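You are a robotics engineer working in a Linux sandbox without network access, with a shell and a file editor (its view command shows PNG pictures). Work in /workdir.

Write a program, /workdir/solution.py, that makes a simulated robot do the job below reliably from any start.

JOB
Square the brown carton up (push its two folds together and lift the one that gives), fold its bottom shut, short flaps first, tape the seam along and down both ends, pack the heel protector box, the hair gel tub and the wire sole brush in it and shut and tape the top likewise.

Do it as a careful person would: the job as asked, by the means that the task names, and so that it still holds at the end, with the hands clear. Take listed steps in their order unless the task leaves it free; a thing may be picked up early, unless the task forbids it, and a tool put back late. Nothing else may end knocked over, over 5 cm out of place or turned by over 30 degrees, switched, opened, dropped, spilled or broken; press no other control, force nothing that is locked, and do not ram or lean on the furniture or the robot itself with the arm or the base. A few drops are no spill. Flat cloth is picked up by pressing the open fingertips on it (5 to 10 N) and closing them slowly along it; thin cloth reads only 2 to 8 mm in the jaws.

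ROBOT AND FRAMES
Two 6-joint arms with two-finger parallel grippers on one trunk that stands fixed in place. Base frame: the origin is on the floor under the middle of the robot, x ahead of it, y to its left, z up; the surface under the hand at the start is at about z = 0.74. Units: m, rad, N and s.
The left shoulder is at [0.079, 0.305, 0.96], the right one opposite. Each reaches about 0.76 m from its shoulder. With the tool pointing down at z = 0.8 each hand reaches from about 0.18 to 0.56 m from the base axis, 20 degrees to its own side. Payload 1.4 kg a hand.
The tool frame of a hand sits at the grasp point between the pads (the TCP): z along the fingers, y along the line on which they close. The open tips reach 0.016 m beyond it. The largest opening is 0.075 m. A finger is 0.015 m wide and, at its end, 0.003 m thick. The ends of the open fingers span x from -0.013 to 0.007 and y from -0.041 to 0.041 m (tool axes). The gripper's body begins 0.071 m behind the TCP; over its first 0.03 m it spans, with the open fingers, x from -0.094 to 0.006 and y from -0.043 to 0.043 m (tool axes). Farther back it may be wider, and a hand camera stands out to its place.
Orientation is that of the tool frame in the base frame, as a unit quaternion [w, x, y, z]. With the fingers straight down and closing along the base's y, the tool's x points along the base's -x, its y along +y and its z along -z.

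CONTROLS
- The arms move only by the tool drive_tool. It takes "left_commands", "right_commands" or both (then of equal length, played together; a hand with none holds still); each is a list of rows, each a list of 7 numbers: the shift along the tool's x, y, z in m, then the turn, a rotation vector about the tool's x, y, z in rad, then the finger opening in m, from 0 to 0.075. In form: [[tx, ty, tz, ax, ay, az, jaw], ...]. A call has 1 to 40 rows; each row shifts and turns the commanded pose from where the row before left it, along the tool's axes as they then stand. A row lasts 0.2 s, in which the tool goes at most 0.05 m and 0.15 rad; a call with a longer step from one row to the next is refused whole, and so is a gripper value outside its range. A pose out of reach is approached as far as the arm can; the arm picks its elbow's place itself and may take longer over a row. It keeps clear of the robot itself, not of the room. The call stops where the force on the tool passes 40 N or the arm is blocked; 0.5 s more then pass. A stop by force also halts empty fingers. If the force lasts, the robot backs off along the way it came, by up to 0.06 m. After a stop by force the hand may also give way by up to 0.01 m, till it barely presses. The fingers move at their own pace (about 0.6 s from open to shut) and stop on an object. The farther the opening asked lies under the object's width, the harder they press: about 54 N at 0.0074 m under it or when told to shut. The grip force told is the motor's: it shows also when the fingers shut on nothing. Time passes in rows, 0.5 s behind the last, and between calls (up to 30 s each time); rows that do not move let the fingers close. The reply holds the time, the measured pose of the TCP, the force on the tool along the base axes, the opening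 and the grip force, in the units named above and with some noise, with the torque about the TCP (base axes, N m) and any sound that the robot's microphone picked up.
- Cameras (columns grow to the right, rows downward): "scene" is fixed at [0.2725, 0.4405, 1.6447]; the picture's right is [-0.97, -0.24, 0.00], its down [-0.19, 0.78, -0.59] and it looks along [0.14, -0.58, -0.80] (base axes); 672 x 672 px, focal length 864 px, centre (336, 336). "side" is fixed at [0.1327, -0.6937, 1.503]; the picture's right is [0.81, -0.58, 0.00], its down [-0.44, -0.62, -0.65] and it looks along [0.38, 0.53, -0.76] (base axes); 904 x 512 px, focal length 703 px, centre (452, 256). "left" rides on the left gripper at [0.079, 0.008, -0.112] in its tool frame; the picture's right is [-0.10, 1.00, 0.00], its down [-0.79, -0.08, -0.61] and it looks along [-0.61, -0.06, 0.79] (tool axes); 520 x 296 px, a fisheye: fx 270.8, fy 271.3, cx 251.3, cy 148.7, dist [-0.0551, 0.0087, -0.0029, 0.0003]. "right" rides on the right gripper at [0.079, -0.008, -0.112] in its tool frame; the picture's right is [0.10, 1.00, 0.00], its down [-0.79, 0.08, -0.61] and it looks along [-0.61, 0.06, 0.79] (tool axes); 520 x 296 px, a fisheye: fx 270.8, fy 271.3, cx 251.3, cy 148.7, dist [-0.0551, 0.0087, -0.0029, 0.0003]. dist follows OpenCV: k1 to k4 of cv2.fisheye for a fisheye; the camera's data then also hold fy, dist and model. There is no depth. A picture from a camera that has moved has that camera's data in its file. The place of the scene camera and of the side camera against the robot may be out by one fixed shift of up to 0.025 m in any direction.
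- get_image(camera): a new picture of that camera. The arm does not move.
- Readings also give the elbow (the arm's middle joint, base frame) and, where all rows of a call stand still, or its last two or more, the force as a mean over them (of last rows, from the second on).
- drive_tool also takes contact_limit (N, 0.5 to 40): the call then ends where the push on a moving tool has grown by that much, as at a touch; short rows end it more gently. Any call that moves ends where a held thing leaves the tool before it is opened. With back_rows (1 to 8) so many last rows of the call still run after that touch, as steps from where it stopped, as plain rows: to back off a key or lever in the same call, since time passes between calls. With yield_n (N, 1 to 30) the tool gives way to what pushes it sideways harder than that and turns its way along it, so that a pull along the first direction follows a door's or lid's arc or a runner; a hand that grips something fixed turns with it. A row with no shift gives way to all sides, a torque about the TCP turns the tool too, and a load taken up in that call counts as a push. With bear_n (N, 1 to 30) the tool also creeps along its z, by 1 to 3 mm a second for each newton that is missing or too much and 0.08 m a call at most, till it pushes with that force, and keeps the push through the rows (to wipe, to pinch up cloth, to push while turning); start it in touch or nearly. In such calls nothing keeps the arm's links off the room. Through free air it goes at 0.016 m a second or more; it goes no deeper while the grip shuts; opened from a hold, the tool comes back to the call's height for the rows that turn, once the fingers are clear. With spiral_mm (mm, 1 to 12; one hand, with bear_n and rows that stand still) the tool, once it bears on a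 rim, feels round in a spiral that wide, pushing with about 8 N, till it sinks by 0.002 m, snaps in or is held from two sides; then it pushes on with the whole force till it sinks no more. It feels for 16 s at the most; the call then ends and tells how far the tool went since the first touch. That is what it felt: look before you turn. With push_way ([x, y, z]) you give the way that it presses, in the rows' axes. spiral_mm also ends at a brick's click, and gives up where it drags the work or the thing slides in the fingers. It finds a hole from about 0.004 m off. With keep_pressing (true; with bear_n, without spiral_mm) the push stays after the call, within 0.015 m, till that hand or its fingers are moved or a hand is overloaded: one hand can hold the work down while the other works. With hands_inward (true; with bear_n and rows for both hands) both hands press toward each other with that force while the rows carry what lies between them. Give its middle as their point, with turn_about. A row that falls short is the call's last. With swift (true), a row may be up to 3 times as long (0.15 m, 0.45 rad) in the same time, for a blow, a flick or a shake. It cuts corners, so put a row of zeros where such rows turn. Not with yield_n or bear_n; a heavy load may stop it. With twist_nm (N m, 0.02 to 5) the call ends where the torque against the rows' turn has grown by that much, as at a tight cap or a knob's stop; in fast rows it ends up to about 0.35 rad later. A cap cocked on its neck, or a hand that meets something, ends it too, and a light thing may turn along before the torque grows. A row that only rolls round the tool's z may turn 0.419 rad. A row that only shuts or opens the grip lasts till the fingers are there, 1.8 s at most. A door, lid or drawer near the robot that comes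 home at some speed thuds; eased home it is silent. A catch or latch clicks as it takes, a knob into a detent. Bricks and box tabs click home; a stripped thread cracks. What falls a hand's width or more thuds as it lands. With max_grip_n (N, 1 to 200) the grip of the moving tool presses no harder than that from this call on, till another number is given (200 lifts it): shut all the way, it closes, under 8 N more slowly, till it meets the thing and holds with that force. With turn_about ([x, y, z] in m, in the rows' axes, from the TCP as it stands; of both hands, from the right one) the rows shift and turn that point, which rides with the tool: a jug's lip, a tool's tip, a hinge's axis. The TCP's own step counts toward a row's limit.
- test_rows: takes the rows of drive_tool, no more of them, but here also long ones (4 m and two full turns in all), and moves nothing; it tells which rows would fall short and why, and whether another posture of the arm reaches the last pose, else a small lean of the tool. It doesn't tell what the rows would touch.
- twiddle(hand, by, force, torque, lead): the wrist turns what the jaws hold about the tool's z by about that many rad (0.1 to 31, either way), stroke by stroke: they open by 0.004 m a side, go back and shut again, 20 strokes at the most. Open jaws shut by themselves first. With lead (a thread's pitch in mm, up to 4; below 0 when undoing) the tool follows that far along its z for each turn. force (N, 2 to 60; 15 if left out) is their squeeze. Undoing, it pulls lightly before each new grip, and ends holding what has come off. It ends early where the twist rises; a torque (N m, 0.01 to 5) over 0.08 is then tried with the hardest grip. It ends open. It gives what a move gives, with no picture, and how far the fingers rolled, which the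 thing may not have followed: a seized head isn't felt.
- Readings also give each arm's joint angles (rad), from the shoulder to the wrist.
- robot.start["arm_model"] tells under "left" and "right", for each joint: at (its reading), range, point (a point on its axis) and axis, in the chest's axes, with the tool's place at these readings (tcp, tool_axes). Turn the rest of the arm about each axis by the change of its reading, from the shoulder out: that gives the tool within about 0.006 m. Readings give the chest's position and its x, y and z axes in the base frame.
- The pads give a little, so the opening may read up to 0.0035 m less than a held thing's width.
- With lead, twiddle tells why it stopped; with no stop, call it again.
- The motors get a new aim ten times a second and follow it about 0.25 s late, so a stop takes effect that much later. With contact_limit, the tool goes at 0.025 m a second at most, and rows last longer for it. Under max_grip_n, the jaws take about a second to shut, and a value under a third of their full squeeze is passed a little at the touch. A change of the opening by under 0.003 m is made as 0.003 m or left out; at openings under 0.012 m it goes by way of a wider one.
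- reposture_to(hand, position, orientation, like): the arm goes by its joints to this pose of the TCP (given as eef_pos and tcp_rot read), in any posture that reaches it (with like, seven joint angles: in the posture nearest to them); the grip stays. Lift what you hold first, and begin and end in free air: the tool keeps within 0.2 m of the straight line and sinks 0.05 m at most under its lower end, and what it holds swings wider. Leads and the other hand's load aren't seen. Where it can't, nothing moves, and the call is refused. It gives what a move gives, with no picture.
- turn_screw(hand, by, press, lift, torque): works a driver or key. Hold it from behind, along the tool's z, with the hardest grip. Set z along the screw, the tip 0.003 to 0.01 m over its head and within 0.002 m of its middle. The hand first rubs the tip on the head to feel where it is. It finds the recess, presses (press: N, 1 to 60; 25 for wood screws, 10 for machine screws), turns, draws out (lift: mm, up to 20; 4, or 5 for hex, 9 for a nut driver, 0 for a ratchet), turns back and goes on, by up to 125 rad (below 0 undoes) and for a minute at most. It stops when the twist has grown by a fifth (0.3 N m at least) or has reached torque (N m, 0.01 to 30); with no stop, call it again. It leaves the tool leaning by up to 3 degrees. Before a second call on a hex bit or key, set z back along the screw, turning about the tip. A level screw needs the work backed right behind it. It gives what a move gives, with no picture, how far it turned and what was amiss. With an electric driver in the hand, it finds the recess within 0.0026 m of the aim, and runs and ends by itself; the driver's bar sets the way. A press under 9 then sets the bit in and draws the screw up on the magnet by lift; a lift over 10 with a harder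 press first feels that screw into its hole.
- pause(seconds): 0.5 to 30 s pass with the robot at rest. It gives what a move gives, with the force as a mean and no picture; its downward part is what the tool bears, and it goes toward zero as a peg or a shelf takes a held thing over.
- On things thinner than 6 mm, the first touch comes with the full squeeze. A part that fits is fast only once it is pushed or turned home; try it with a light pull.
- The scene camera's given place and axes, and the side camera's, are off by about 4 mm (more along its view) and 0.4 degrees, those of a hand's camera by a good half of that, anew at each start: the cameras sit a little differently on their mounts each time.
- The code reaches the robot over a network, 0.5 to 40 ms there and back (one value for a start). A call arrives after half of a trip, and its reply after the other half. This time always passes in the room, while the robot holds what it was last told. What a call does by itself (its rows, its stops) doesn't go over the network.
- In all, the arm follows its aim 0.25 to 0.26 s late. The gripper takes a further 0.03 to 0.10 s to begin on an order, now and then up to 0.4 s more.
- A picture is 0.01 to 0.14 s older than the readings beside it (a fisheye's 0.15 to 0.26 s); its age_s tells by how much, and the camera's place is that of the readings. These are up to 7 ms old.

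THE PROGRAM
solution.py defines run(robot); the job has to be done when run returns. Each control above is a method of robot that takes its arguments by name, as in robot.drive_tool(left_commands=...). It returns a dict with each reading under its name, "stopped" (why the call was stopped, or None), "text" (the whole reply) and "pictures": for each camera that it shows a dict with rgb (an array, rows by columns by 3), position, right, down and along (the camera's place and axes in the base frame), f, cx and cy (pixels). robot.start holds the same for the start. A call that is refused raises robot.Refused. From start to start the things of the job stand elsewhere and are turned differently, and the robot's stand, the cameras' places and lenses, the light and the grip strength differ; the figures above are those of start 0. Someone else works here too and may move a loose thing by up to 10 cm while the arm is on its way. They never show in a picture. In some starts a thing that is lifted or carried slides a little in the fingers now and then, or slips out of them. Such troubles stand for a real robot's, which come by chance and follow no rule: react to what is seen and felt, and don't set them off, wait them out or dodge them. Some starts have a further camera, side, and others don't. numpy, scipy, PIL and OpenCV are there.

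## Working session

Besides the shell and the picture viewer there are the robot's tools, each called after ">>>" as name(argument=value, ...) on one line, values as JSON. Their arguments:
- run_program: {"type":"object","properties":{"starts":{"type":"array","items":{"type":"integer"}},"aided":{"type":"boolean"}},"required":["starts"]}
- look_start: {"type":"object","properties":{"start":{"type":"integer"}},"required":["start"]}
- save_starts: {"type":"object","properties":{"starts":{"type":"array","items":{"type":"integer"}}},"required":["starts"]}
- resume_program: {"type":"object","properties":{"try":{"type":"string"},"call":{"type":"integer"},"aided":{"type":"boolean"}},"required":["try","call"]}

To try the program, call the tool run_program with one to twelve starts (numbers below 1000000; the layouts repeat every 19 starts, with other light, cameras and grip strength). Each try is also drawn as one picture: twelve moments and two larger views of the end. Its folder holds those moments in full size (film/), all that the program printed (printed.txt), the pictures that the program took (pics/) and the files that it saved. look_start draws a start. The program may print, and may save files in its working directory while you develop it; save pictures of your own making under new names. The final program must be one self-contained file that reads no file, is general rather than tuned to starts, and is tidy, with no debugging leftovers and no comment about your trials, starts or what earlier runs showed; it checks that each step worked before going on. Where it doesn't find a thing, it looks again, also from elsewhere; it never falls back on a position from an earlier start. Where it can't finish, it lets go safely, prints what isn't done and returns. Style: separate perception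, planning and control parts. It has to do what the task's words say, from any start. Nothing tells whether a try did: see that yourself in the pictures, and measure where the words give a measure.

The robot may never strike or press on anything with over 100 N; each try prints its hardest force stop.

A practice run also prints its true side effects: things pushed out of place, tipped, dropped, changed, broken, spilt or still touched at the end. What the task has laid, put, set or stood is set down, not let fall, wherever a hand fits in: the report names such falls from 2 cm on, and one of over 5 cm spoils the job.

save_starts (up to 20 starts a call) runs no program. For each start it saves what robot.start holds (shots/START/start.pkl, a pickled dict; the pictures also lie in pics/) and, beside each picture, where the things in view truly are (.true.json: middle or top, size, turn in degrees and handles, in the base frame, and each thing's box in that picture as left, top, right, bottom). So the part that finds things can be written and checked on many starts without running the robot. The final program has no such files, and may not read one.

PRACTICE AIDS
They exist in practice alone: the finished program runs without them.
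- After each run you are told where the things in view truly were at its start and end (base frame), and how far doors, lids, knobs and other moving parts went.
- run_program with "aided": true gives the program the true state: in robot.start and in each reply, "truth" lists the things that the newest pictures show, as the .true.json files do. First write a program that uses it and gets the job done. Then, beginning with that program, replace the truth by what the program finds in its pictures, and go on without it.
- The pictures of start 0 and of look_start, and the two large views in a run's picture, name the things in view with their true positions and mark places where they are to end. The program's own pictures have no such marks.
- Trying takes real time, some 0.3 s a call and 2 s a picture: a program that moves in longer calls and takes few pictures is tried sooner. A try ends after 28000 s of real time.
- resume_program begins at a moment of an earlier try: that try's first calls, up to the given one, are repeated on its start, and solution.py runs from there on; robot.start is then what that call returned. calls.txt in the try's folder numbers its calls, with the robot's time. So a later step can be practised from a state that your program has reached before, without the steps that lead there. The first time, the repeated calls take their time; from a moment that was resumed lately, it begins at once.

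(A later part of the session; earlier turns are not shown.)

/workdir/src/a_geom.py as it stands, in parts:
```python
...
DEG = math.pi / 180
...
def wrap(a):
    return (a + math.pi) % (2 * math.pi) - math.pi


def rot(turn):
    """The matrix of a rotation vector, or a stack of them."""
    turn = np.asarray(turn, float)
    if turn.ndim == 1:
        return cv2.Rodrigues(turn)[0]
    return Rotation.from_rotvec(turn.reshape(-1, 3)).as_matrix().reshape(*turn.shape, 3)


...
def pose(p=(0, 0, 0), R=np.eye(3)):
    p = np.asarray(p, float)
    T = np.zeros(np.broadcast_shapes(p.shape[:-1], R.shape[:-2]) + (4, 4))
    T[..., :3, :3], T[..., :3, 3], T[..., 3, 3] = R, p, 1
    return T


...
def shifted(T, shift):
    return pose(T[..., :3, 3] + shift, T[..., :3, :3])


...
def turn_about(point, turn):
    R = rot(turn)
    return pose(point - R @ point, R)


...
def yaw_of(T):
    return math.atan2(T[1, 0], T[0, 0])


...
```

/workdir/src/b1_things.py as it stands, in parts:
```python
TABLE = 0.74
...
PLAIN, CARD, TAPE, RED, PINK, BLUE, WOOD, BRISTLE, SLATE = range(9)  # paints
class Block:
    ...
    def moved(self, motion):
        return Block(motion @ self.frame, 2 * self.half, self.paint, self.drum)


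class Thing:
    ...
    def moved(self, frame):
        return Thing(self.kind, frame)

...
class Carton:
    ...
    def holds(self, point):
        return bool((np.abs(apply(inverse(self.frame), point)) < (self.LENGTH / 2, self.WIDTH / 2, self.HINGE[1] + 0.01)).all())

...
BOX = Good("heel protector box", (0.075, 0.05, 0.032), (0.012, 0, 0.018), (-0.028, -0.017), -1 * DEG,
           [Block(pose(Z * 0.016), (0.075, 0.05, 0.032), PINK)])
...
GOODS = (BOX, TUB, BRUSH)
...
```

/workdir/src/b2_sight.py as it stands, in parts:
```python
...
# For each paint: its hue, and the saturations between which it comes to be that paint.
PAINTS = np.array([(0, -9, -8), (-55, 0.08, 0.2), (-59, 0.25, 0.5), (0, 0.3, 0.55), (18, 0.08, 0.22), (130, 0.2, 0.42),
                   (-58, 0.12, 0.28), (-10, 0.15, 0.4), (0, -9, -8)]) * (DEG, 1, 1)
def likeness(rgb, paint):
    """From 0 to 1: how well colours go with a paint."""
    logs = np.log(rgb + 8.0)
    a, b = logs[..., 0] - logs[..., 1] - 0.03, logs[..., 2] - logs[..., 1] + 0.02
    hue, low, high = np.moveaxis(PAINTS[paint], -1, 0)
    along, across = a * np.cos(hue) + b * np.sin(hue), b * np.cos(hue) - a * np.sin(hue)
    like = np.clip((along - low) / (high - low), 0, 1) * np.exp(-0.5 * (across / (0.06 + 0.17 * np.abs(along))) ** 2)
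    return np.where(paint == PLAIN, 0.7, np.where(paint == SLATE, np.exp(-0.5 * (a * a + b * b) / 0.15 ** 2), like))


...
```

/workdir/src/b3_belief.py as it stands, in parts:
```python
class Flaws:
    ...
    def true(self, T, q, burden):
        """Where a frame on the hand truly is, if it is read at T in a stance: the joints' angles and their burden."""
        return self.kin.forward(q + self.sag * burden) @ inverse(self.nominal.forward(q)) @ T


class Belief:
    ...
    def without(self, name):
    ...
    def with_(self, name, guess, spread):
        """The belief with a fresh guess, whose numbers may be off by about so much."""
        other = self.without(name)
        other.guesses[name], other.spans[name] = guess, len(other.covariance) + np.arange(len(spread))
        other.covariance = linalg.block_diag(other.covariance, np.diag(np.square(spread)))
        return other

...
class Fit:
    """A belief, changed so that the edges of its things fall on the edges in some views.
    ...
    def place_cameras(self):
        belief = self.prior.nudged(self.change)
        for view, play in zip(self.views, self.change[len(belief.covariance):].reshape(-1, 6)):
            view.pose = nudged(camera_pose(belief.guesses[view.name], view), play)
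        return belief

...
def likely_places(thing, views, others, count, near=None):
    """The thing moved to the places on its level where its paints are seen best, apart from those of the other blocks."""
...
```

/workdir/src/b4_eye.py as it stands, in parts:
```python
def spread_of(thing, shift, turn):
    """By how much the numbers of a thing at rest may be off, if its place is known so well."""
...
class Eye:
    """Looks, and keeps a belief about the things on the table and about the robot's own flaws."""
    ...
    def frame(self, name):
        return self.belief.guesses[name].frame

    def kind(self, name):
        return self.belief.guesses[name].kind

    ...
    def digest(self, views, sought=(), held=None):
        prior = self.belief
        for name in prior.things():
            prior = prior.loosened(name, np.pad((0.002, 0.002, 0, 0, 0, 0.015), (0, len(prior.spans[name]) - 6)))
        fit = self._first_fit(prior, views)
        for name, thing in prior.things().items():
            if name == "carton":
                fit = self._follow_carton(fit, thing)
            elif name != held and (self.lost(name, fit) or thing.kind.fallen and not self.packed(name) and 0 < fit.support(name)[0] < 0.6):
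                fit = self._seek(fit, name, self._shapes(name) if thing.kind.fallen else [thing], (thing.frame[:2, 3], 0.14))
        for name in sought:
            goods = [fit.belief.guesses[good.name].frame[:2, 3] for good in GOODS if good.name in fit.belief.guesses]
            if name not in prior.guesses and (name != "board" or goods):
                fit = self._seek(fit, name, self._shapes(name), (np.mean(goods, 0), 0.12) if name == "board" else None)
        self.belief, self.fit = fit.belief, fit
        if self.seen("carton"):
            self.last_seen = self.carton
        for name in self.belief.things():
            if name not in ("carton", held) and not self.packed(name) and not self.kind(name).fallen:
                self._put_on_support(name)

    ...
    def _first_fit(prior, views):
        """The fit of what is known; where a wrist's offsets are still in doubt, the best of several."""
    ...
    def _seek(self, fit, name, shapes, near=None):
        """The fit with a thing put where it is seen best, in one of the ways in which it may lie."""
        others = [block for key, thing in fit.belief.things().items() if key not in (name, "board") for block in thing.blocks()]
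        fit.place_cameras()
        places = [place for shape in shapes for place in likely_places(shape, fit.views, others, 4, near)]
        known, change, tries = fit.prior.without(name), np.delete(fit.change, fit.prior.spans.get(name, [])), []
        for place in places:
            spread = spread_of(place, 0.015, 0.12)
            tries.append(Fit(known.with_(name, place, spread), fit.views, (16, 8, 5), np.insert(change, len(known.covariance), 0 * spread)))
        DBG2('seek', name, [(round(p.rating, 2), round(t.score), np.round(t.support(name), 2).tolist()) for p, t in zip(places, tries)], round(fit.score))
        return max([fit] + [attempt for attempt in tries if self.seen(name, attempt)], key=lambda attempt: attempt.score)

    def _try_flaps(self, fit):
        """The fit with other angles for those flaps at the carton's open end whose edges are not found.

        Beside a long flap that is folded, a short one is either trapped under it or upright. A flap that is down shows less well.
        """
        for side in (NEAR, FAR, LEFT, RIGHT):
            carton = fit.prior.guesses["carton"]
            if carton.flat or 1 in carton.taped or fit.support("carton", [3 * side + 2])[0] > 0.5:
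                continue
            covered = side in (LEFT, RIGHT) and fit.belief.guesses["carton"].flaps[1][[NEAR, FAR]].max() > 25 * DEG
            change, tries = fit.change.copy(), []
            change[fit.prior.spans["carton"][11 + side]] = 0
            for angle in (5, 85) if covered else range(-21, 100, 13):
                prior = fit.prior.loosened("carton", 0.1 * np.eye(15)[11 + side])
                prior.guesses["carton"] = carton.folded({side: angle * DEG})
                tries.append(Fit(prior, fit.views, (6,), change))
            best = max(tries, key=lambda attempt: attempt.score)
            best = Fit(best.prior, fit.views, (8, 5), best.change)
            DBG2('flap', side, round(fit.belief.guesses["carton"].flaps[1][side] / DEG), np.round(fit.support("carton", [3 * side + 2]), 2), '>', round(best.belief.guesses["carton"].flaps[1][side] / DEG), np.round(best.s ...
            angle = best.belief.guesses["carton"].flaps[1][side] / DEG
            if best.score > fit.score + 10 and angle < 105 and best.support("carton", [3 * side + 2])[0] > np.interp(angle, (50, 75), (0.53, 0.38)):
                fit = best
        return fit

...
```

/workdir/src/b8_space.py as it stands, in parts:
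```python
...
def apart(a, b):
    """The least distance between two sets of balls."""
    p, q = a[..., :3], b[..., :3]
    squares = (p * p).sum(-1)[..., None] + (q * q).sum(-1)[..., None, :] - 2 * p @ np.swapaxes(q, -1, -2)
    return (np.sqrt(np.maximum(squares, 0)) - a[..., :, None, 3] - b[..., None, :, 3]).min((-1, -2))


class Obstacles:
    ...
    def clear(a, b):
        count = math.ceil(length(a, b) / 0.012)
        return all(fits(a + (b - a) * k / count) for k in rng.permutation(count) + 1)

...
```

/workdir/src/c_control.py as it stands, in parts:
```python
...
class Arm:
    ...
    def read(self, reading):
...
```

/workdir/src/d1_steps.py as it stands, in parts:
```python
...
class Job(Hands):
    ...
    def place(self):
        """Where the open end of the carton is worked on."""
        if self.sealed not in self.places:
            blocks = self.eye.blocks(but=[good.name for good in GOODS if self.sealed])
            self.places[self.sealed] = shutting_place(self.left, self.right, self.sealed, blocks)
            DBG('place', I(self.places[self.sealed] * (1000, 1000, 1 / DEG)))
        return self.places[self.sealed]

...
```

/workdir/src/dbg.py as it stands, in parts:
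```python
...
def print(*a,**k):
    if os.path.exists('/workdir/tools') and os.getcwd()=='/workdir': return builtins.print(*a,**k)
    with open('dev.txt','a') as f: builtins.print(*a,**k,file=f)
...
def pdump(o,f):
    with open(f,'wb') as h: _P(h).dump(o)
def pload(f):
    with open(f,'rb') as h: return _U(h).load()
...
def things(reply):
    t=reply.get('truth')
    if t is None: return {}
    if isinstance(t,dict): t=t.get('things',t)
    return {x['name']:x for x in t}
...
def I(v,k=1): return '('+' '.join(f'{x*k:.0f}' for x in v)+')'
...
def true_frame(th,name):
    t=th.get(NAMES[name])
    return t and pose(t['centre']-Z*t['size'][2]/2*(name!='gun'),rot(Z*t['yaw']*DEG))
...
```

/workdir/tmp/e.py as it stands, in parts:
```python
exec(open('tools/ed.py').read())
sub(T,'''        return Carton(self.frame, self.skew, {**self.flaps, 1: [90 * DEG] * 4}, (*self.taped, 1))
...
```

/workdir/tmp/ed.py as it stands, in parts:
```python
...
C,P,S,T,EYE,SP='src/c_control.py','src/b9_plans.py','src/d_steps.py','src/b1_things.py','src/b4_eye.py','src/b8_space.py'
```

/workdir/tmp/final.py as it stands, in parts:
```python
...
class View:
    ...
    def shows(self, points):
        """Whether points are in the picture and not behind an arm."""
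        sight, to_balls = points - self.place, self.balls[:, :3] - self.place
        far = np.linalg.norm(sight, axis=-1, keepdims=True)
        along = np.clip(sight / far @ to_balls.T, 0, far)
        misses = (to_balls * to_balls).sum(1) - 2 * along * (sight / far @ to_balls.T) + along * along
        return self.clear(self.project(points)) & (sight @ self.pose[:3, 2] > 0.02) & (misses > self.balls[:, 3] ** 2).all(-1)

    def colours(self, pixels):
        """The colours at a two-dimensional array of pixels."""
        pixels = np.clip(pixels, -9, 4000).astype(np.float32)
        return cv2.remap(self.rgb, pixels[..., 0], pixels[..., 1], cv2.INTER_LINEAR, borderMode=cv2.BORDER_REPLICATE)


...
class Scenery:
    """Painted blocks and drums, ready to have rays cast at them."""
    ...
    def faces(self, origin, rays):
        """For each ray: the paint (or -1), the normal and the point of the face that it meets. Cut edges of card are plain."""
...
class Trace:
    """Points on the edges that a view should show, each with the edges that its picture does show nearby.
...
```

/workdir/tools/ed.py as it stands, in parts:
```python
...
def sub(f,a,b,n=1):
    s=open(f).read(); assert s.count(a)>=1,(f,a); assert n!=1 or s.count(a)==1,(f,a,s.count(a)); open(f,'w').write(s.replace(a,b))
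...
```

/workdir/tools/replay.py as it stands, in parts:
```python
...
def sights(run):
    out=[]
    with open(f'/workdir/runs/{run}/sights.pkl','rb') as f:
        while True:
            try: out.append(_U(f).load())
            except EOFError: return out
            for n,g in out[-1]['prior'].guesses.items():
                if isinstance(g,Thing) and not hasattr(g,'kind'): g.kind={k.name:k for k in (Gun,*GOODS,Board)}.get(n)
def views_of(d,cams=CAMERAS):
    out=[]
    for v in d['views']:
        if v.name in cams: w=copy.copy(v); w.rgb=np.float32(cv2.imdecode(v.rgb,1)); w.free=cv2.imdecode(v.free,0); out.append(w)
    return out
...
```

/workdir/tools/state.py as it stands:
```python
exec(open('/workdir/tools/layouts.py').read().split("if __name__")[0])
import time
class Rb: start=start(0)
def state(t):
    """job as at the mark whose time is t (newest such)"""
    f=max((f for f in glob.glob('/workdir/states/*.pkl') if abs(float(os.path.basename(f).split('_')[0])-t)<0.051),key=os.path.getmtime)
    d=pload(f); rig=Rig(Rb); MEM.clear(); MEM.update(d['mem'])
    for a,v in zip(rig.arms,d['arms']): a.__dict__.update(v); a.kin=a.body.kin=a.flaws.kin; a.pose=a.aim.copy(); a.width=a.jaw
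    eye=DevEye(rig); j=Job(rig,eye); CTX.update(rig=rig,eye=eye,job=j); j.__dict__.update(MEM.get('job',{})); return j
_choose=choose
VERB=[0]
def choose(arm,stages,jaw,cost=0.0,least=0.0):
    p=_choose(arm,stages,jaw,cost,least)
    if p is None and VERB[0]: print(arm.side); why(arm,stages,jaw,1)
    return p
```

```bash
cd /workdir && python3 tools/replay.py 100_start25 6 11 20 -v -c | cut -c1-400; python3 - <<'E'
exec(open('/workdir/tools/state.py').read())
import json
for k in range(19):
    th={}
    for f in glob.glob(f'/workdir/shots/{k}/pics/*.true.json'):
        d=json.load(open(f)); d=d.get('things',d) if isinstance(d,dict) else d
        th.update({x['name']:x for x in d})
    c=th.get('brown carton'); print(k,c and (c['centre'],c['yaw']),end=' | ')
E
```

```text
    seek carton [(np.float32(0.3), 7, [0.29, 186.0]), (np.float32(0.3), -15, [0.17, 176.0]), (np.float32(0.29), 74, [0.73, 157.0]), (np.float32(0.29), 6, [0.28, 190.0])] 0
6 survey  C(16 3 -1)1 sk176 (0 0 0 0)[0.73 157] 0.5s
    seek gun [(np.float32(0.33), 216, [0.56, 304.0]), (np.float32(0.23), 117, [0.25, 327.0]), (np.float32(0.23), 117, [0.24, 320.0]), (np.float32(0.22), 121, [0.26, 277.0])] 133
    seek heel protector box [(np.float32(0.46), 210, [0.15, 14.0]), (np.float32(0.45), 197, [0.26, 20.0]), (np.float32(0.4), 198, [0.21, 17.0]), (np.float32(0.4), 208, [0.16, 21.0])] 216
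    seek hair gel tub [(np.float32(0.43), 210, [0.49, 16.0]), (np.float32(0.43), 210, [0.45, 19.0]), (np.float32(0.42), 213, [0.53, 17.0]), (np.float32(0.42), 212, [0.54, 15.0])] 216
    seek wire sole brush [(np.float32(0.34), 209, [0.61, 29.0]), (np.float32(0.3), 200, [0.11, 23.0]), (np.float32(0.29), 206, [0.18, 23.0]), (np.float32(0.28), 194, [0.15, 221.0])] 216
11 view  C(5 4 -1)0 sk177 (0 0 0 0)[0.58 388] gun(8 3 -2)0[0.56 304] 4.5s
    seek heel protector box [(np.float32(0.29), 227, [0.2, 105.0]), (np.float32(0.29), 232, [0.23, 100.0]), (np.float32(0.29), 244, [0.41, 108.0]), (np.float32(0.29), 248, [0.41, 105.0])] 235
    seek hair gel tub [(np.float32(0.46), 266, [0.61, 61.0]), (np.float32(0.45), 263, [0.6, 59.0]), (np.float32(0.45), 262, [0.57, 61.0]), (np.float32(0.45), 263, [0.58, 62.0])] 248
    seek wire sole brush [(np.float32(0.29), 269, [0.22, 62.0]), (np.float32(0.27), 259, [0.18, 178.0]), (np.float32(0.27), 298, [0.62, 77.0]), (np.float32(0.27), 254, [0.17, 196.0])] 266
    seek board [(np.float32(0.3), 342, [0.69, 153.0]), (np.float32(0.29), 342, [0.68, 156.0]), (np.float32(0.29), 294, [0.35, 177.0]), (np.float32(0.29), 273, [0.26, 144.0])] 298
20 view  C(3 1 0)1 sk177 (0 0 0 0)[0.68 369] gun(9 1 -1)-1[0.54 302] box(-2 10 -3)87[0.28 73] tub(2 -2 -1)0[0.50 50] brush(0 -1 1)1[0.58 77] board(0 0 1)1[0.69 153] 3.5s
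0 ([0.43, -0.27, 0.742], -58.0) | 1 None | 2 ([0.501, -0.06, 0.742], -72.0) | 3 ([0.327, -0.109, 0.742], -89.0) | 4 ([0.368, -0.26, 0.742], 12.0) | 5 ([0.323, -0.197, 0.742], -102.0) | 6 ([0.396, -0.23, 0.742], -60.0) | 7 ([0.346, -0.212, 0.742], -65.0) | 8 ([0.475, -0.103, 0.742], -110.0) | 9 ([0.45, -0.177, 0.742], -119.0) | 10 ([0.514, -0.263, 0.742], -95.0) | 11 ([0.448, -0.204, 0.742], -82.0) | 12 ([0.475, -0.248, 0.742], -103.0) | 13 ([0.476, -0.146, 0.742], -74.0) | 14 ([0.374, -0.094, 0.742], -74.0) | 15 ([0.442, -0.12, 0.742], -86.0) | 16 ([0.494, -0.196, 0.742], -78.0) | 17 ([0.415, -0.138, 0.742], -111.0) | 18 ([0.323, -0.25, 0.742], -86.0) | 
```

View /workdir/tmp/a.png

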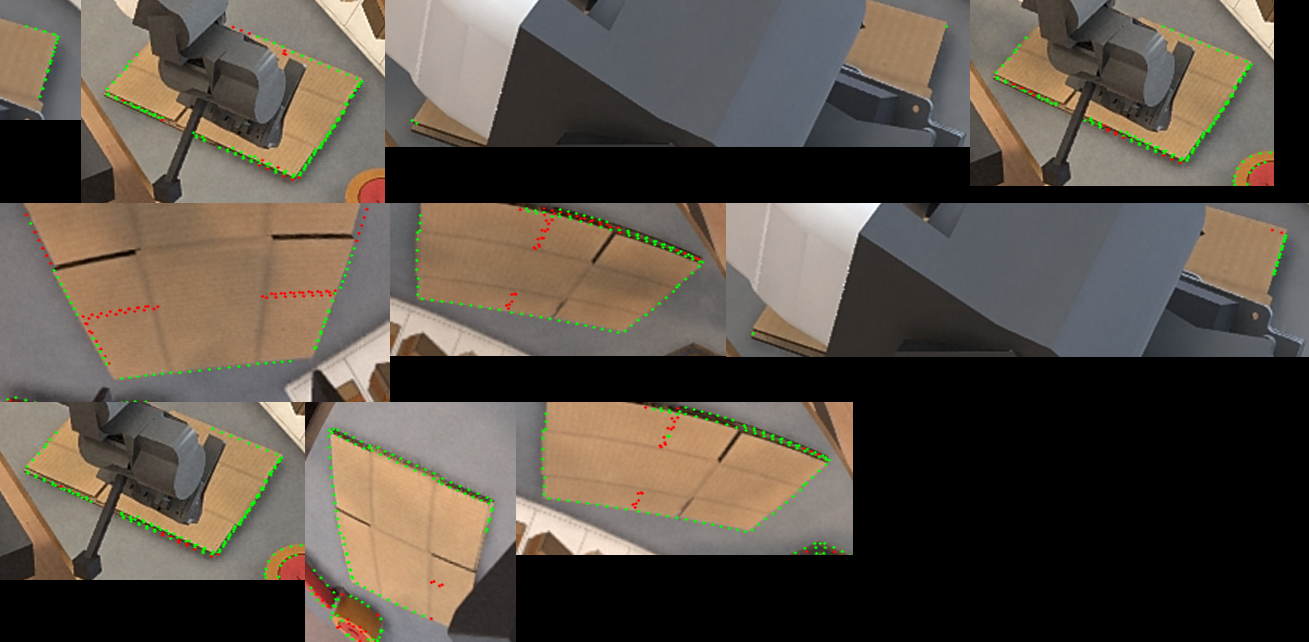

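```bash
cd /workdir && cat tools/ed.py && python3 - <<'E'
exec(open('tools/ed.py').read())
sub(EYE,'''        places = [place for shape in shapes for place in likely_places(shape, fit.views, others, 4, near)]
        known, change''','''        return self._try_places(fit, name, [place for shape in shapes for place in likely_places(shape, fit.views, others, 4, near)])

    def _try_places(self, fit, name, places):
        """The best of the fit and those with a thing at other places."""
        known, change''')
sub(EYE,"[(round(p.rating, 2), round(t.score)","[(round(float(getattr(p, 'rating', 0)), 2), round(t.score)")
sub(EYE,'''        self.belief, self.fit = fit.belief, fit
''','''        if "carton" in fit.belief.guesses and fit.belief.guesses["carton"].flat:
            fit = self._try_half_turn(fit)
        self.belief, self.fit = fit.belief, fit
''')
sub(EYE,'''    def _try_flaps(self, fit):''','''    def _try_half_turn(self, fit):
        """The fit with the flat carton the other way round, if that is clearly better. Only its slits tell the two ways apart."""
        sheet = fit.belief.guesses["carton"]
        other = self._try_places(fit, "carton", [sheet.moved(turn_about(sheet.frame[:3, 3], Z * math.pi) @ sheet.frame)])
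        return other if other.score > fit.score + 8 else fit

    def _try_flaps(self, fit):''')
E
cat > tmp/half.py <<'E'
exec(open('/workdir/tools/replay.py').read().split("if __name__")[0])
for run in sys.argv[1:]:
    s=''
    for d in sights(run):
        c=d['prior'].guesses.get('carton')
        if c is None or not c.flat or d['t']>150: continue
        fit=Eye._first_fit(d['prior'],views_of(d)); sheet=fit.belief.guesses['carton']
        p=sheet.moved(turn_about(sheet.frame[:3, 3], Z * math.pi) @ sheet.frame)
        known, change = fit.prior.without('carton'), np.delete(fit.change, fit.prior.spans['carton'])
        sp=spread_of(p,0.015,0.12); f2=Fit(known.with_('carton',p,sp),fit.views,(16,8,5),np.insert(change,len(known.covariance),0*sp))
        s+=f" {d['t']:.0f}:{f2.score-fit.score:.0f}"
    print(run,s)
E
python3 tmp/half.py 100_start24 100_start25 100_start27 100_start28 100_start29 100_start30
```

```text
import re
def sub(f,a,b,n=1):
    s=open(f).read(); assert s.count(a)>=1,(f,a); assert n!=1 or s.count(a)==1,(f,a,s.count(a)); open(f,'w').write(s.replace(a,b))
def cut(f,start,end,new):
    """replace from the text `start` up to (not including) the text `end`"""
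    s=open(f).read(); assert s.count(start)==1,(f,start,s.count(start)); i=s.index(start); j=s.index(end,i+1) if end else len(s); open(f,'w').write(s[:i]+new+s[j:])
H='src/d0_hands.py'; C,P,S,T,EYE,SP='src/c_control.py','src/b9_plans.py','src/d1_steps.py','src/b1_things.py','src/b4_eye.py','src/b8_space.py'
100_start24  11:-112 21:-126 27:-188 30:-142 34:-153 48:-75 62:-178 78:-205 87:-126
100_start25  11:93 20:60 29:205 33:107 36:105 50:38 66:172 83:157 93:154 110:127 124:105 140:80 149:33
100_start27  11:-194 22:-225 28:-249 32:-162 36:-174 51:-159 65:-195 80:-215 89:-185 108:-222 116:-191
100_start28  11:-156 20:-120 26:-162 29:-123 34:-118 48:-102 62:-166 76:-185 85:-114
100_start29  11:-191 20:-174 26:-234 29:-203 34:-114 48:-107 64:-158 82:-231 92:-111
100_start30  12:-130 21:-183 26:-160 30:-143 34:-122 48:-124 62:-182 76:-216 84:-171
```

```bash
cd /workdir && awk '/packing the heel/{f=1} f' runs/100_start30/dev.txt | cut -c1-200 | head -50; grep -n "did not work\|@t" runs/100_start{24,27,28,29,30}/dev.txt | cut -c1-220
```

```text
<t542.9 c490> Done: packing the heel protector box
A step did not work: the hair gel tub is not where it was
   @t549.7 pack>take>reach 
[again] c(482 -225 790) yaw-50 z(0 0 -100) sk0 +(90 90 90 90)
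<t563.8 c507>   EYE@570 C(-1 -1 -1)1 sk1 (-2 -1 69 0)[0.64 410]
A step did not work: the hair gel tub is not where it was
   @t570.3 pack>take>reach 
[again] c(482 -225 790) yaw-50 z(0 0 -100) sk0 +(90 90 90 90)
<t585.2 c523> A step did not work: the hair gel tub is not where it was
   @t592.4 pack>take>reach 
[again] c(482 -225 790) yaw-50 z(0 0 -100) sk0 +(90 90 90 90)
<t607.4 c540>   EYE@615 C(-2 -1 0)1 sk0 (-2 0 82 0)[0.65 402]
A step did not work: the hair gel tub is not where it was
   @t615.0 pack>take>reach 
  EYE@628 C(-2 0 0)1 sk0 (-2 -1 102 1)[0.62 1119]
[again] c(482 -225 790) yaw-50 z(0 0 -100) sk0 +(90 90 90 90)
<t629.7 c558>   EYE@638 C(-2 -1 0)1 sk1 (-3 -1 93 0)[0.65 432]
A step did not work: the hair gel tub is not where it was
   @t637.6 pack>take>reach 
runs/100_start27/dev.txt:7:<t81.5 c76> A step did not work: stopped in row 4 (left hand): the force on the tool passed its limit at 40 N (the readings are from after the stop); the commanded pose is now the measured one
runs/100_start27/dev.txt:8:   @t91.9 square_up>squeeze>_logged>follow 
runs/100_start28/dev.txt:20:<t245.8 c228>    @t245.8 shut>fold_long_flap>take_long_flap>reach>approach the hands cannot get there
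runs/100_start30/dev.txt:46:A step did not work: the hair gel tub is not where it was
runs/100_start30/dev.txt:47:   @t549.7 pack>take>reach 
runs/100_start30/dev.txt:50:A step did not work: the hair gel tub is not where it was
runs/100_start30/dev.txt:51:   @t570.3 pack>take>reach 
runs/100_start30/dev.txt:53:<t585.2 c523> A step did not work: the hair gel tub is not where it was
runs/100_start30/dev.txt:54:   @t592.4 pack>take>reach 
runs/100_start30/dev.txt:57:A step did not work: the hair gel tub is not where it was
runs/100_start30/dev.txt:58:   @t615.0 pack>take>reach 
runs/100_start30/dev.txt:62:A step did not work: the hair gel tub is not where it was
runs/100_start30/dev.txt:63:   @t637.6 pack>take>reach 
```

```bash
cd /workdir && python3 tools/replay.py 100_start30 549.7 570.3 -v | cut -c1-500
```

```text
    seek hair gel tub [(0.27, 353, [0.29, 46.0]), (0.26, 353, [0.28, 45.0]), (0.26, 353, [0.29, 42.0]), (0.26, 353, [0.29, 45.0])] 366
550 reach  tub(1 0 0)0[0.25 43] brush(-1 -1 0)0[0.54 108] board(0 0 0)0[0.80 155] box(0 -1 -2)-2[0.00 0] C(-2 -1 0)1 sk0 (-3 2 3 1)[0.65 374] 0.6s
    seek hair gel tub [(0.27, 367, [0.29, 44.0]), (0.27, 370, [0.31, 43.0]), (0.27, 367, [0.27, 44.0]), (0.27, 368, [0.29, 45.0])] 372
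    flap 2 5 [0.43 6.  ] > 70 [ 0.5 15. ] 12
570 reach  tub(1 0 0)0[0.28 42] brush(0 -1 0)0[0.58 108] board(0 0 0)0[0.80 153] box(0 -1 -2)-2[0.00 0] C(-1 -1 -1)1 sk1 (-2 -1 69 0)[0.64 410] 0.9s
```

View /workdir/tmp/a.png

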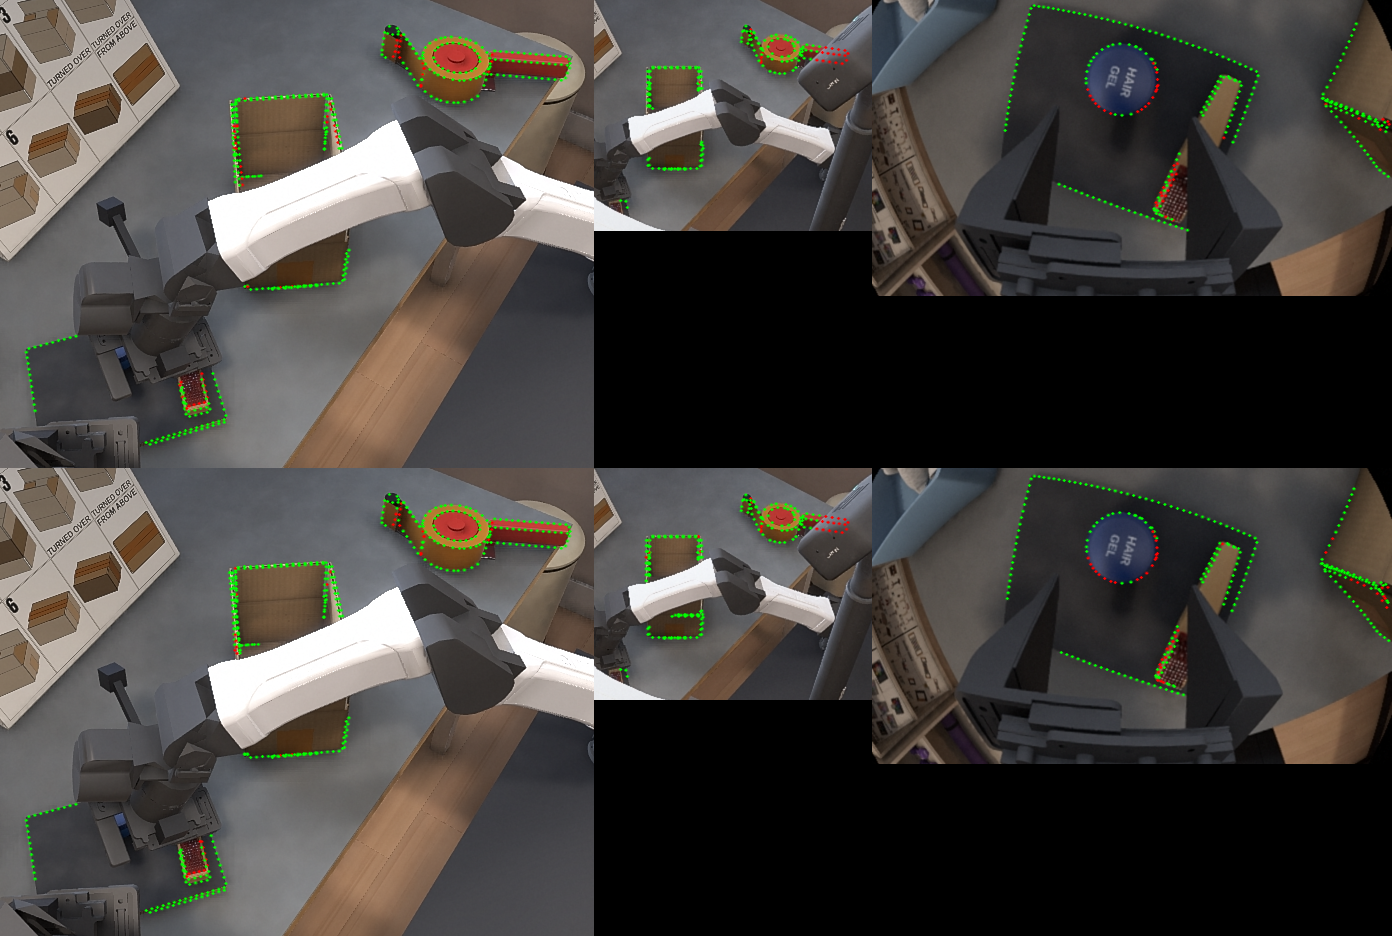

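```bash
cd /workdir && python3 tools/replay.py 100_start25 29 83 -v -scene -side | cut -c1-500; cat src/b0_camera.py
```

```text
    seek heel protector box [(0.41, 194, [0.3, 36.0]), (0.41, 196, [0.26, 40.0]), (0.39, 191, [0.15, 34.0]), (0.39, 192, [0.18, 34.0])] 195
    seek carton [(0.0, 256, [0.83, 222.0])] 195
29 view  gun(9 0 -1)-1[0.68 140] box(1 11 -2)87[0.19 43] tub(2 -1 0)0[0.55 45] brush(0 0 1)1[0.68 58] board(0 0 1)1[0.65 88] C(3 0 0)1 sk0 (0 0 -1 0)[0.83 222] 0.7s
    seek heel protector box [(0.39, 176, [0.26, 45.0]), (0.39, 177, [0.27, 52.0]), (0.36, 173, [0.21, 38.0]), (0.36, 176, [0.25, 43.0])] 179
    seek carton [(0.0, 229, [0.73, 264.0])] 179
83 view  tub(1 0 1)0[0.58 56] brush(0 1 1)0[0.64 62] board(0 0 0)1[0.65 95] gun(6 0 0)0[0.54 94] box(0 0 0)59[0.22 54] C(3 -1 0)0 sk0 (0 0 -2 0)[0.73 264] 0.6s


# =============================================================================
# Perception
# =============================================================================

class View:
    """One picture with the camera that took it."""

    def __init__(self, picture, name, stance=None):
        self.name, self.stance = name, stance  # a hand's camera comes with the stance of its arm
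        self.rgb = np.asarray(picture["rgb"], np.float32)
        self.height, self.width = self.rgb.shape[:2]
        turn = np.column_stack([picture["right"], picture["down"], picture["along"]])
        self.pose = self.told = pose(picture["position"], Rotation.from_matrix(turn).as_matrix())
        self.focal = vec(picture["f"], picture.get("fy", picture["f"]))
        self.centre = vec(picture["cx"], picture["cy"]) - 0.5
        self.dist = np.array(picture["dist"]) if picture.get("model") == "fisheye" else None
        self.free = np.ones((self.height, self.width), np.uint8)  # where neither the hand nor the rim of the lens is seen
        self.balls = np.zeros((0, 4))  # the arms, as far as they may stand in the way
        if self.dist is not None:
            v, u = np.indices(self.free.shape)
            self.free[np.hypot(u - self.centre[0], v - self.centre[1]) > 268] = 0

    def mask_hand(self, tool, jaw):
        """Leave out what the hand that carries the camera hides."""
        finger = vec([0.008, -0.003, 0.021], [0.008, 0.007, 0.021], [-0.04, -0.003, -0.02], [0.008, 0.028, -0.048],
                     [0.008, 0.028, -0.071], [0.008, -0.003, -0.071]) + Y * jaw / 2
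        body = vec([0.006, 0.046, -0.067], [0.006, -0.046, -0.067], [0.02, 0.046, -0.1], [0.02, -0.046, -0.1])
        for corners in (finger, finger * (1, -1, 1), body):
            points = np.linspace(corners[:, None], corners[None], 5).reshape(-1, 3)
            cv2.fillConvexPoly(self.free, cv2.convexHull(np.int32(self.project(apply(tool, points)))), 0)

    @property
    def place(self):
        return self.pose[:3, 3]

    def _bent(self, angle):
        a2 = angle * angle
        k = self.dist
        return angle * (1 + a2 * (k[0] + a2 * (k[1] + a2 * (k[2] + a2 * k[3]))))

    def project(self, points):
        p = (np.asarray(points, float) - self.place) @ self.pose[:3, :3]
        if self.dist is None:
            return p[..., :2] / np.maximum(p[..., 2:], 1e-6) * self.focal + self.centre
        r = np.maximum(np.linalg.norm(p[..., :2], axis=-1, keepdims=True), 1e-9)
        angle = np.minimum(np.arctan2(r, p[..., 2:]), 1.7)
        return p[..., :2] / r * self._bent(angle) * self.focal + self.centre

    def rays(self, pixels):
        d = (np.asarray(pixels, float) - self.centre) / self.focal
        if self.dist is None:
            p = np.concatenate([d, np.ones_like(d[..., :1])], -1)
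            p /= np.linalg.norm(p, axis=-1, keepdims=True)
        else:
            r = np.maximum(np.linalg.norm(d, axis=-1, keepdims=True), 1e-9)
            angle = r.copy()
            for _ in range(8):
                angle = angle + (r - self._bent(angle))
            p = np.concatenate([d / r * np.sin(angle), np.cos(angle)], -1)
        return p @ self.pose[:3, :3].T

    def clear(self, pixels):
        """Whether pixels are well inside of the picture and not masked."""
        u, v = np.moveaxis(np.clip(pixels + 0.5, 0, (self.width - 1, self.height - 1)).astype(int), -1, 0)
        return (self.free[v, u] > 0) & (np.minimum(u, v) > 2) & (u < self.width - 3) & (v < self.height - 3)

    def shows(self, points):
        """Whether points are in the picture and not behind an arm."""
        sight, to_balls = points - self.place, self.balls[:, :3] - self.place
        far = np.linalg.norm(sight, axis=-1, keepdims=True)
        along = np.clip(sight / far @ to_balls.T, 0, far)
        misses = (to_balls * to_balls).sum(1) - 2 * along * (sight / far @ to_balls.T) + along * along
        return self.clear(self.project(points)) & (sight @ self.pose[:3, 2] > 0.02) & (misses > self.balls[:, 3] ** 2).all(-1)

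    def colours(self, pixels):
        """The colours at a two-dimensional array of pixels."""
        pixels = np.clip(pixels, -9, 4000).astype(np.float32)
        return cv2.remap(self.rgb, pixels[..., 0], pixels[..., 1], cv2.INTER_LINEAR, borderMode=cv2.BORDER_REPLICATE)
```

View /workdir/tmp/a.png

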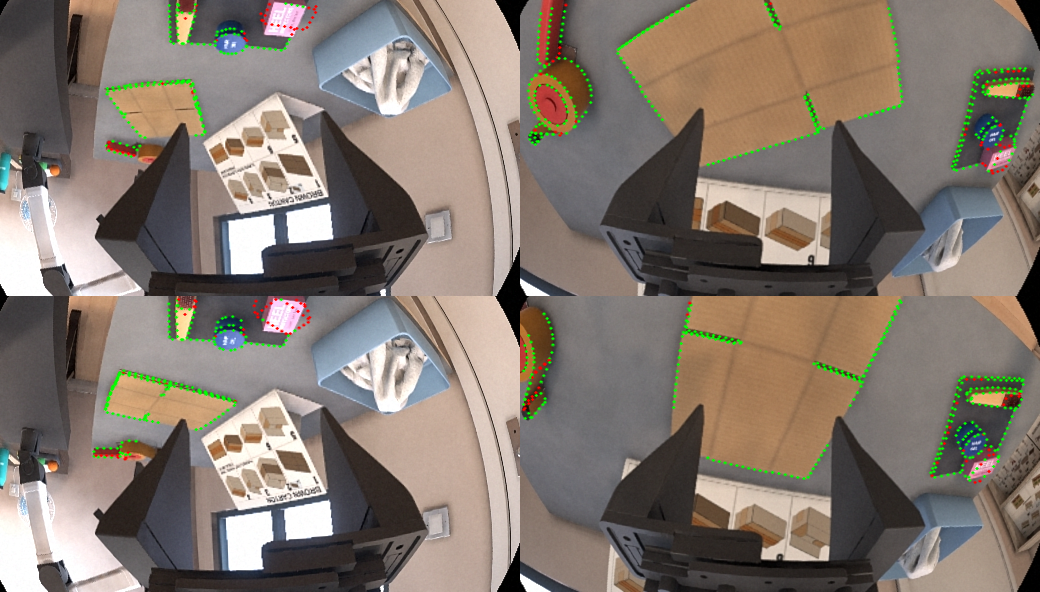

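```bash
cd /workdir && ls runs | tr '\n' ' ' | tail -c 600; echo; ls runs/*/sights.pkl | tr '\n' ' '; cat > tools/sup.py <<'E'
"""sup.py make RUN... : store placed views with true-ish things; sup.py : per camera edge support of the goods at their true and at wrong poses"""
exec(open('/workdir/tools/replay.py').read().split("if __name__")[0])
def make(run):
    out=[]
    for d in sights(run):
        if d['held'] or d['t']<25: continue
        prior=d['prior']; ok=[]
        for g in GOODS:
            T=true_frame(d['truth'],g.name)
            if T is None or g.name not in prior.guesses or prior.guesses[g.name].kind.fallen: continue
            c=prior.guesses.get('carton')
            if c.upright and c.holds(T[:3,3]): continue
            th=prior.guesses[g.name]
            if np.linalg.norm(th.frame[:2,3]-T[:2,3])>0.02: continue
            if g is BOX and abs(wrap(2*(yaw_of(th.frame)-yaw_of(T))))>0.3: prior=prior.with_(g.name,th.moved(T),spread_of(th,0.004,0.02))
            ok.append(g.name)
        if not ok: continue
        vs=views_of(d); fit=Fit(prior,vs); fit.place_cameras()
        for v,raw in zip(vs,d['views']):
            raw.pose=v.pose
        out.append(dict(t=d['t'],views=d['views'],things=fit.belief.things(),ok=ok))
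    pdump(out[::max(1,len(out)//16)],f'/workdir/tmp/sup_{run}.pkl')
def sup(v,things,name):
    blocks=[];names=[]
    for n,t in things.items(): blocks+=t.blocks(); names+=[n]*len(t.blocks())
    t=Trace(v,Scenery(blocks),5); f=np.minimum((t.weights*np.exp(-0.5*t.offsets**2/1.44)).sum(1),1); names=np.array(names)[t.owners]
    return {n:(f[names==n].mean(),(names==n).sum()) for n in name if (names==n).sum()>=18}
if __name__=='__main__' and sys.argv[1:2]==['make']:
    for r in sys.argv[2:]: make(r)
elif __name__=='__main__':
    allg={g.name:[[],[]] for g in GOODS}
    for f in sorted(glob.glob('/workdir/tmp/sup_*.pkl')):
        R={}
        for d in pload(f):
            wrong={n:(t.moved(shifted(t.frame@pose(R=rot(Z*0.9)),(0.012,0.008,0))) if n in d['ok'] else t) for n,t in d['things'].items()}
            for v in views_of(d):
                for n,(s,c) in sup(v,d['things'],d['ok']).items(): R.setdefault((n.split()[-1],v.name),[]).append(s); allg[n][0].append(s)
                for n,(s,c) in sup(v,wrong,d['ok']).items(): allg[n][1].append(s)
        print(f.split('_')[-1][5:-4],' '.join(f"{n}/{c[:2]}:{np.median(s)*100:.0f},{min(s)*100:.0f}" for (n,c),s in sorted(R.items())))
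    for n,(a,b) in allg.items(): print(n,'true',np.percentile(a,[0,2,10,50]).round(2),'wrong',np.percentile(b,[50,90,98,100]).round(2))
E
(python3 tools/sup.py make 100_start24 100_start25 100_start27 097_start0 097_start20 & python3 tools/sup.py make 100_start28 100_start29 100_start30 097_start21 097_start23; wait) 2>&1 | tail -5; python3 tools/sup.py
```

```text
069_start0 070_start0 071_start0 072_start0 073_start0 074_start0 075_start0 076_start0 077_start0 078_start0 079_start0 080_start0 081_start0 082_start0 083_start0 084_start0 085_start0 086_start0 087_start0 088_start12 088_start2 088_start4 089_start12 089_start2 089_start4 090_start2 090_start26 090_start31 091_start2 091_start26 091_start43 092_start0 092_start2 092_start7 093_start0 093_start2 093_start7 094_start0 094_start7 095_start7 096_start7 097_start0 097_start20 097_start21 097_start23 098_start21 099_start21 100_start24 100_start25 100_start27 100_start28 100_start29 100_start30 
runs/092_start0/sights.pkl runs/092_start2/sights.pkl runs/092_start7/sights.pkl runs/093_start0/sights.pkl runs/093_start2/sights.pkl runs/093_start7/sights.pkl runs/094_start0/sights.pkl runs/094_start7/sights.pkl runs/096_start7/sights.pkl runs/097_start0/sights.pkl runs/097_start20/sights.pkl runs/097_start21/sights.pkl runs/097_start23/sights.pkl runs/098_start21/sights.pkl runs/099_start21/sights.pkl runs/100_start24/sights.pkl runs/100_start25/sights.pkl runs/100_start27/sights.pkl runs/100_start28/sights.pkl runs/100_start29/sights.pkl runs/100_start30/sights.pkl 0 box/le:65,58 box/ri:78,74 box/sc:68,66 box/si:81,79 brush/le:64,56 brush/ri:61,45 brush/sc:73,71 brush/si:66,55 tub/le:69,23 tub/ri:67,32 tub/sc:70,14 tub/si:72,60
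20 box/le:77,71 box/ri:76,75 box/sc:85,65 box/si:76,72 brush/le:60,49 brush/ri:57,38 brush/sc:64,47 brush/si:73,58 tub/le:58,19 tub/ri:60,59 tub/sc:63,57 tub/si:45,42
21 box/le:80,74 box/ri:74,73 box/sc:87,85 box/si:83,80 brush/le:61,40 brush/ri:29,29 brush/sc:60,42 brush/si:63,57 tub/le:49,45 tub/ri:61,59 tub/sc:75,71 tub/si:79,69
23 box/le:75,75 box/ri:69,66 box/sc:75,54 box/si:73,66 brush/le:59,57 brush/ri:51,37 brush/sc:65,62 brush/si:62,59 tub/le:65,44 tub/ri:68,60 tub/sc:65,47 tub/si:67,62
24 box/le:62,53 box/ri:68,65 box/sc:69,68 box/si:70,66 brush/le:51,44 brush/ri:55,40 brush/sc:55,53 brush/si:59,56 tub/le:59,59 tub/ri:62,61 tub/sc:58,49 tub/si:43,35
25 box/le:42,27 box/ri:77,73 box/sc:63,62 box/si:77,72 brush/le:60,42 brush/ri:70,42 brush/sc:68,54 brush/si:74,60 tub/le:58,41 tub/ri:58,32 tub/sc:63,50 tub/si:73,73
27 box/le:76,63 box/ri:81,80 box/sc:59,51 box/si:80,74 brush/le:66,64 brush/ri:58,42 brush/sc:64,23 brush/si:61,59 tub/le:62,55 tub/ri:55,43 tub/sc:54,45 tub/si:47,35
28 box/le:58,56 box/ri:70,67 box/sc:75,67 box/si:64,57 brush/le:74,52 brush/ri:51,48 brush/sc:42,31 brush/si:54,52 tub/le:58,38 tub/ri:57,24 tub/sc:63,59 tub/si:53,50
29 box/le:84,83 box/ri:73,68 box/sc:83,82 box/si:85,83 brush/le:64,48 brush/ri:60,53 brush/sc:68,67 brush/si:60,50 tub/le:67,63 tub/ri:67,34 tub/sc:63,60 tub/si:70,65
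30 box/le:71,69 box/ri:77,72 box/sc:61,51 box/si:71,69 brush/le:46,39 brush/ri:58,44 brush/sc:64,54 brush/si:68,66 tub/le:71,54 tub/ri:27,23 tub/sc:65,63 tub/si:64,63
heel protector box true [0.27 0.42 0.58 0.74] wrong [0.13 0.25 0.34 0.41]
hair gel tub true [0.14 0.27 0.43 0.62] wrong [0.13 0.2  0.23 0.27]
wire sole brush true [0.23 0.37 0.5  0.62] wrong [0.04 0.07 0.1  0.2 ]
```

```bash
cd /workdir && cat > tmp/chroma.py <<'E'
exec(open('/workdir/tools/sup.py').read().split("if __name__")[0])
import matplotlib; matplotlib.use('Agg')
E
cat > tmp/chroma.py <<'E'
exec(open('/workdir/tools/sup.py').read().split("if __name__=='__main__' and")[0])
rows=[]
for f in sorted(glob.glob('/workdir/tmp/sup_*.pkl')):
    for d in pload(f):
        S=Scenery([b for t in d['things'].values() for b in t.blocks()])
        for v in views_of(d):
            px=np.stack(np.meshgrid(np.arange(0,v.width,4.),np.arange(0,v.height,4.)),-1).reshape(-1,2)
            rays=v.rays(px); p,n,pts=S.faces(v.place,rays)
            far=(TABLE-v.place[2])/np.minimum(rays[:,2],-1e-3); tp=v.place+rays*far[:,None]
            pts=np.where(p[:,None]<0,tp,pts); ok=v.shows(pts)
            table=(p<0)&(tp[:,0]>0.33)&(tp[:,0]<0.6)&(tp[:,1]>-0.7)&(tp[:,1]<0.3)
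            c=v.colours(px[None])[0]; L=np.log(c+8); ab=np.column_stack([L[:,0]-L[:,1]-.03,L[:,2]-L[:,1]+.02,c.max(1)])
            r={k:np.median(ab[m&ok],0) if (m&ok).sum()>=8 else np.full(3,np.nan) for k,m in dict(table=table,slate=p==SLATE,blue=p==BLUE,pink=p==PINK,wood=p==WOOD,card=p==CARD,red=p==RED).items()}
            low=(np.hypot(ab[:,0],ab[:,1])<0.25)&v.clear(px); r['grey']=np.median(ab[low],0)
            rows.append((f[-6:-4],v.name,r))
for k in ('table','grey','slate','blue','pink','wood','card','red'):
    A=np.array([r[k] for _,_,r in rows]); s=k
    for ref in (None,'table','grey'):
        B=A[:,:2]-(0 if ref is None else np.array([r[ref] for _,_,r in rows])[:,:2]); B=B[np.isfinite(B).all(1)]
        if k in('table','grey','slate'): s+=f"  | {ref} a{I(np.percentile(B[:,0],[1,50,99]),100)} b{I(np.percentile(B[:,1],[1,50,99]),100)}"
        else: s+=f"  | {ref} hue{I(np.percentile(np.arctan2(B[:,1],B[:,0])/DEG,[1,10,50,90,99]))} sat{I(np.percentile(np.hypot(*B.T),[1,10,50,99]),100)}"
    print(s)
E
python3 tmp/chroma.py
```

```text
table  | None a(-8 -1 8) b(-7 -0 6)  | table a(0 0 0) b(0 0 0)  | grey a(-8 -2 1) b(-2 1 7)
grey  | None a(-6 1 9) b(-8 -2 4)  | table a(-1 2 8) b(-7 -1 2)  | grey a(0 0 0) b(0 0 0)
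slate  | None a(-7 1 10) b(-6 2 10)  | table a(-2 1 9) b(-3 3 8)  | grey a(-6 -1 6) b(-1 4 9)
blue  | None hue(108 113 124 131 136) sat(30 42 58 76)  | table hue(106 112 124 129 136) sat(32 43 59 72)  | grey hue(108 115 125 130 136) sat(31 44 62 74)
pink  | None hue(7 15 22 30 48) sat(19 27 39 51)  | table hue(11 19 22 28 46) sat(21 27 41 50)  | grey hue(16 20 24 34 53) sat(21 26 40 49)
wood  | None hue(-69 -62 -58 -53 -50) sat(26 33 40 54)  | table hue(-69 -59 -56 -54 -48) sat(29 35 40 50)  | grey hue(-72 -61 -58 -55 -49) sat(27 32 38 47)
card  | None hue(-64 -59 -55 -51 -48) sat(25 29 37 48)  | table hue(-58 -57 -54 -52 -49) sat(27 31 37 46)  | grey hue(-63 -58 -55 -53 -50) sat(24 30 35 43)
red  | None hue(-15 -10 -5 3 7) sat(42 75 92 111)  | table hue(-12 -8 -5 2 7) sat(40 74 91 109)  | grey hue(-12 -8 -5 3 11) sat(38 73 89 107)
```

```bash
cd /workdir && python3 - <<'E'
exec(open('tools/ed.py').read())
F='src/b2_sight.py'
sub(F,"(0, 0.3, 0.55), (18, 0.08, 0.22), (130, 0.2, 0.42),","(-4, 0.3, 0.55), (24, 0.08, 0.22), (123, 0.16, 0.36),")
sub(F,'''    like = np.clip((along - low) / (high - low), 0, 1) * np.exp(-0.5 * (across / (0.06 + 0.17 * np.abs(along))) ** 2)
''','''    leeway = np.where(rgb.max(-1) > 245, 0.16, 0.06) + 0.17 * np.abs(along)  # an overexposed colour is untrue
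    like = np.clip((along - low) / (high - low), 0, 1) * np.exp(-0.5 * (across / leeway) ** 2)
''')
sub(F,"/ 0.15 ** 2), like))","/ 0.2 ** 2), like))")
E
python3 tools/sup.py
```

```text
0 box/le:61,57 box/ri:75,73 box/sc:63,62 box/si:83,77 brush/le:65,57 brush/ri:63,51 brush/sc:75,74 brush/si:67,56 tub/le:67,23 tub/ri:64,36 tub/sc:76,13 tub/si:66,56
20 box/le:83,76 box/ri:74,71 box/sc:87,70 box/si:85,81 brush/le:63,50 brush/ri:58,39 brush/sc:65,47 brush/si:73,58 tub/le:59,37 tub/ri:57,57 tub/sc:65,61 tub/si:61,58
21 box/le:81,73 box/ri:75,74 box/sc:90,88 box/si:87,86 brush/le:62,41 brush/ri:30,30 brush/sc:63,43 brush/si:64,58 tub/le:50,48 tub/ri:56,54 tub/sc:68,66 tub/si:69,57
23 box/le:77,77 box/ri:61,56 box/sc:75,58 box/si:73,67 brush/le:61,60 brush/ri:56,42 brush/sc:76,68 brush/si:68,64 tub/le:64,51 tub/ri:71,70 tub/sc:69,50 tub/si:75,72
24 box/le:73,67 box/ri:75,73 box/sc:82,80 box/si:83,79 brush/le:53,50 brush/ri:55,41 brush/sc:57,54 brush/si:61,58 tub/le:68,68 tub/ri:66,65 tub/sc:68,59 tub/si:55,48
25 box/le:74,44 box/ri:84,82 box/sc:80,73 box/si:76,68 brush/le:65,56 brush/ri:71,46 brush/sc:69,55 brush/si:76,63 tub/le:63,47 tub/ri:60,34 tub/sc:68,54 tub/si:65,65
27 box/le:74,64 box/ri:80,75 box/sc:75,63 box/si:71,67 brush/le:68,64 brush/ri:60,42 brush/sc:64,24 brush/si:65,62 tub/le:64,63 tub/ri:54,44 tub/sc:56,50 tub/si:61,37
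28 box/le:74,66 box/ri:79,76 box/sc:86,82 box/si:79,77 brush/le:76,54 brush/ri:53,49 brush/sc:44,32 brush/si:55,53 tub/le:62,48 tub/ri:61,38 tub/sc:66,65 tub/si:67,60
29 box/le:74,73 box/ri:73,69 box/sc:76,75 box/si:84,81 brush/le:66,50 brush/ri:62,55 brush/sc:69,68 brush/si:62,53 tub/le:62,57 tub/ri:61,44 tub/sc:69,65 tub/si:68,62
30 box/le:83,82 box/ri:83,78 box/sc:75,68 box/si:81,80 brush/le:47,40 brush/ri:61,49 brush/sc:65,55 brush/si:72,69 tub/le:65,54 tub/ri:45,39 tub/sc:68,63 tub/si:67,64
heel protector box true [0.44 0.6  0.69 0.78] wrong [0.15 0.27 0.35 0.37]
hair gel tub true [0.13 0.38 0.52 0.65] wrong [0.15 0.21 0.27 0.34]
wire sole brush true [0.24 0.39 0.52 0.65] wrong [0.04 0.08 0.11 0.22]
```

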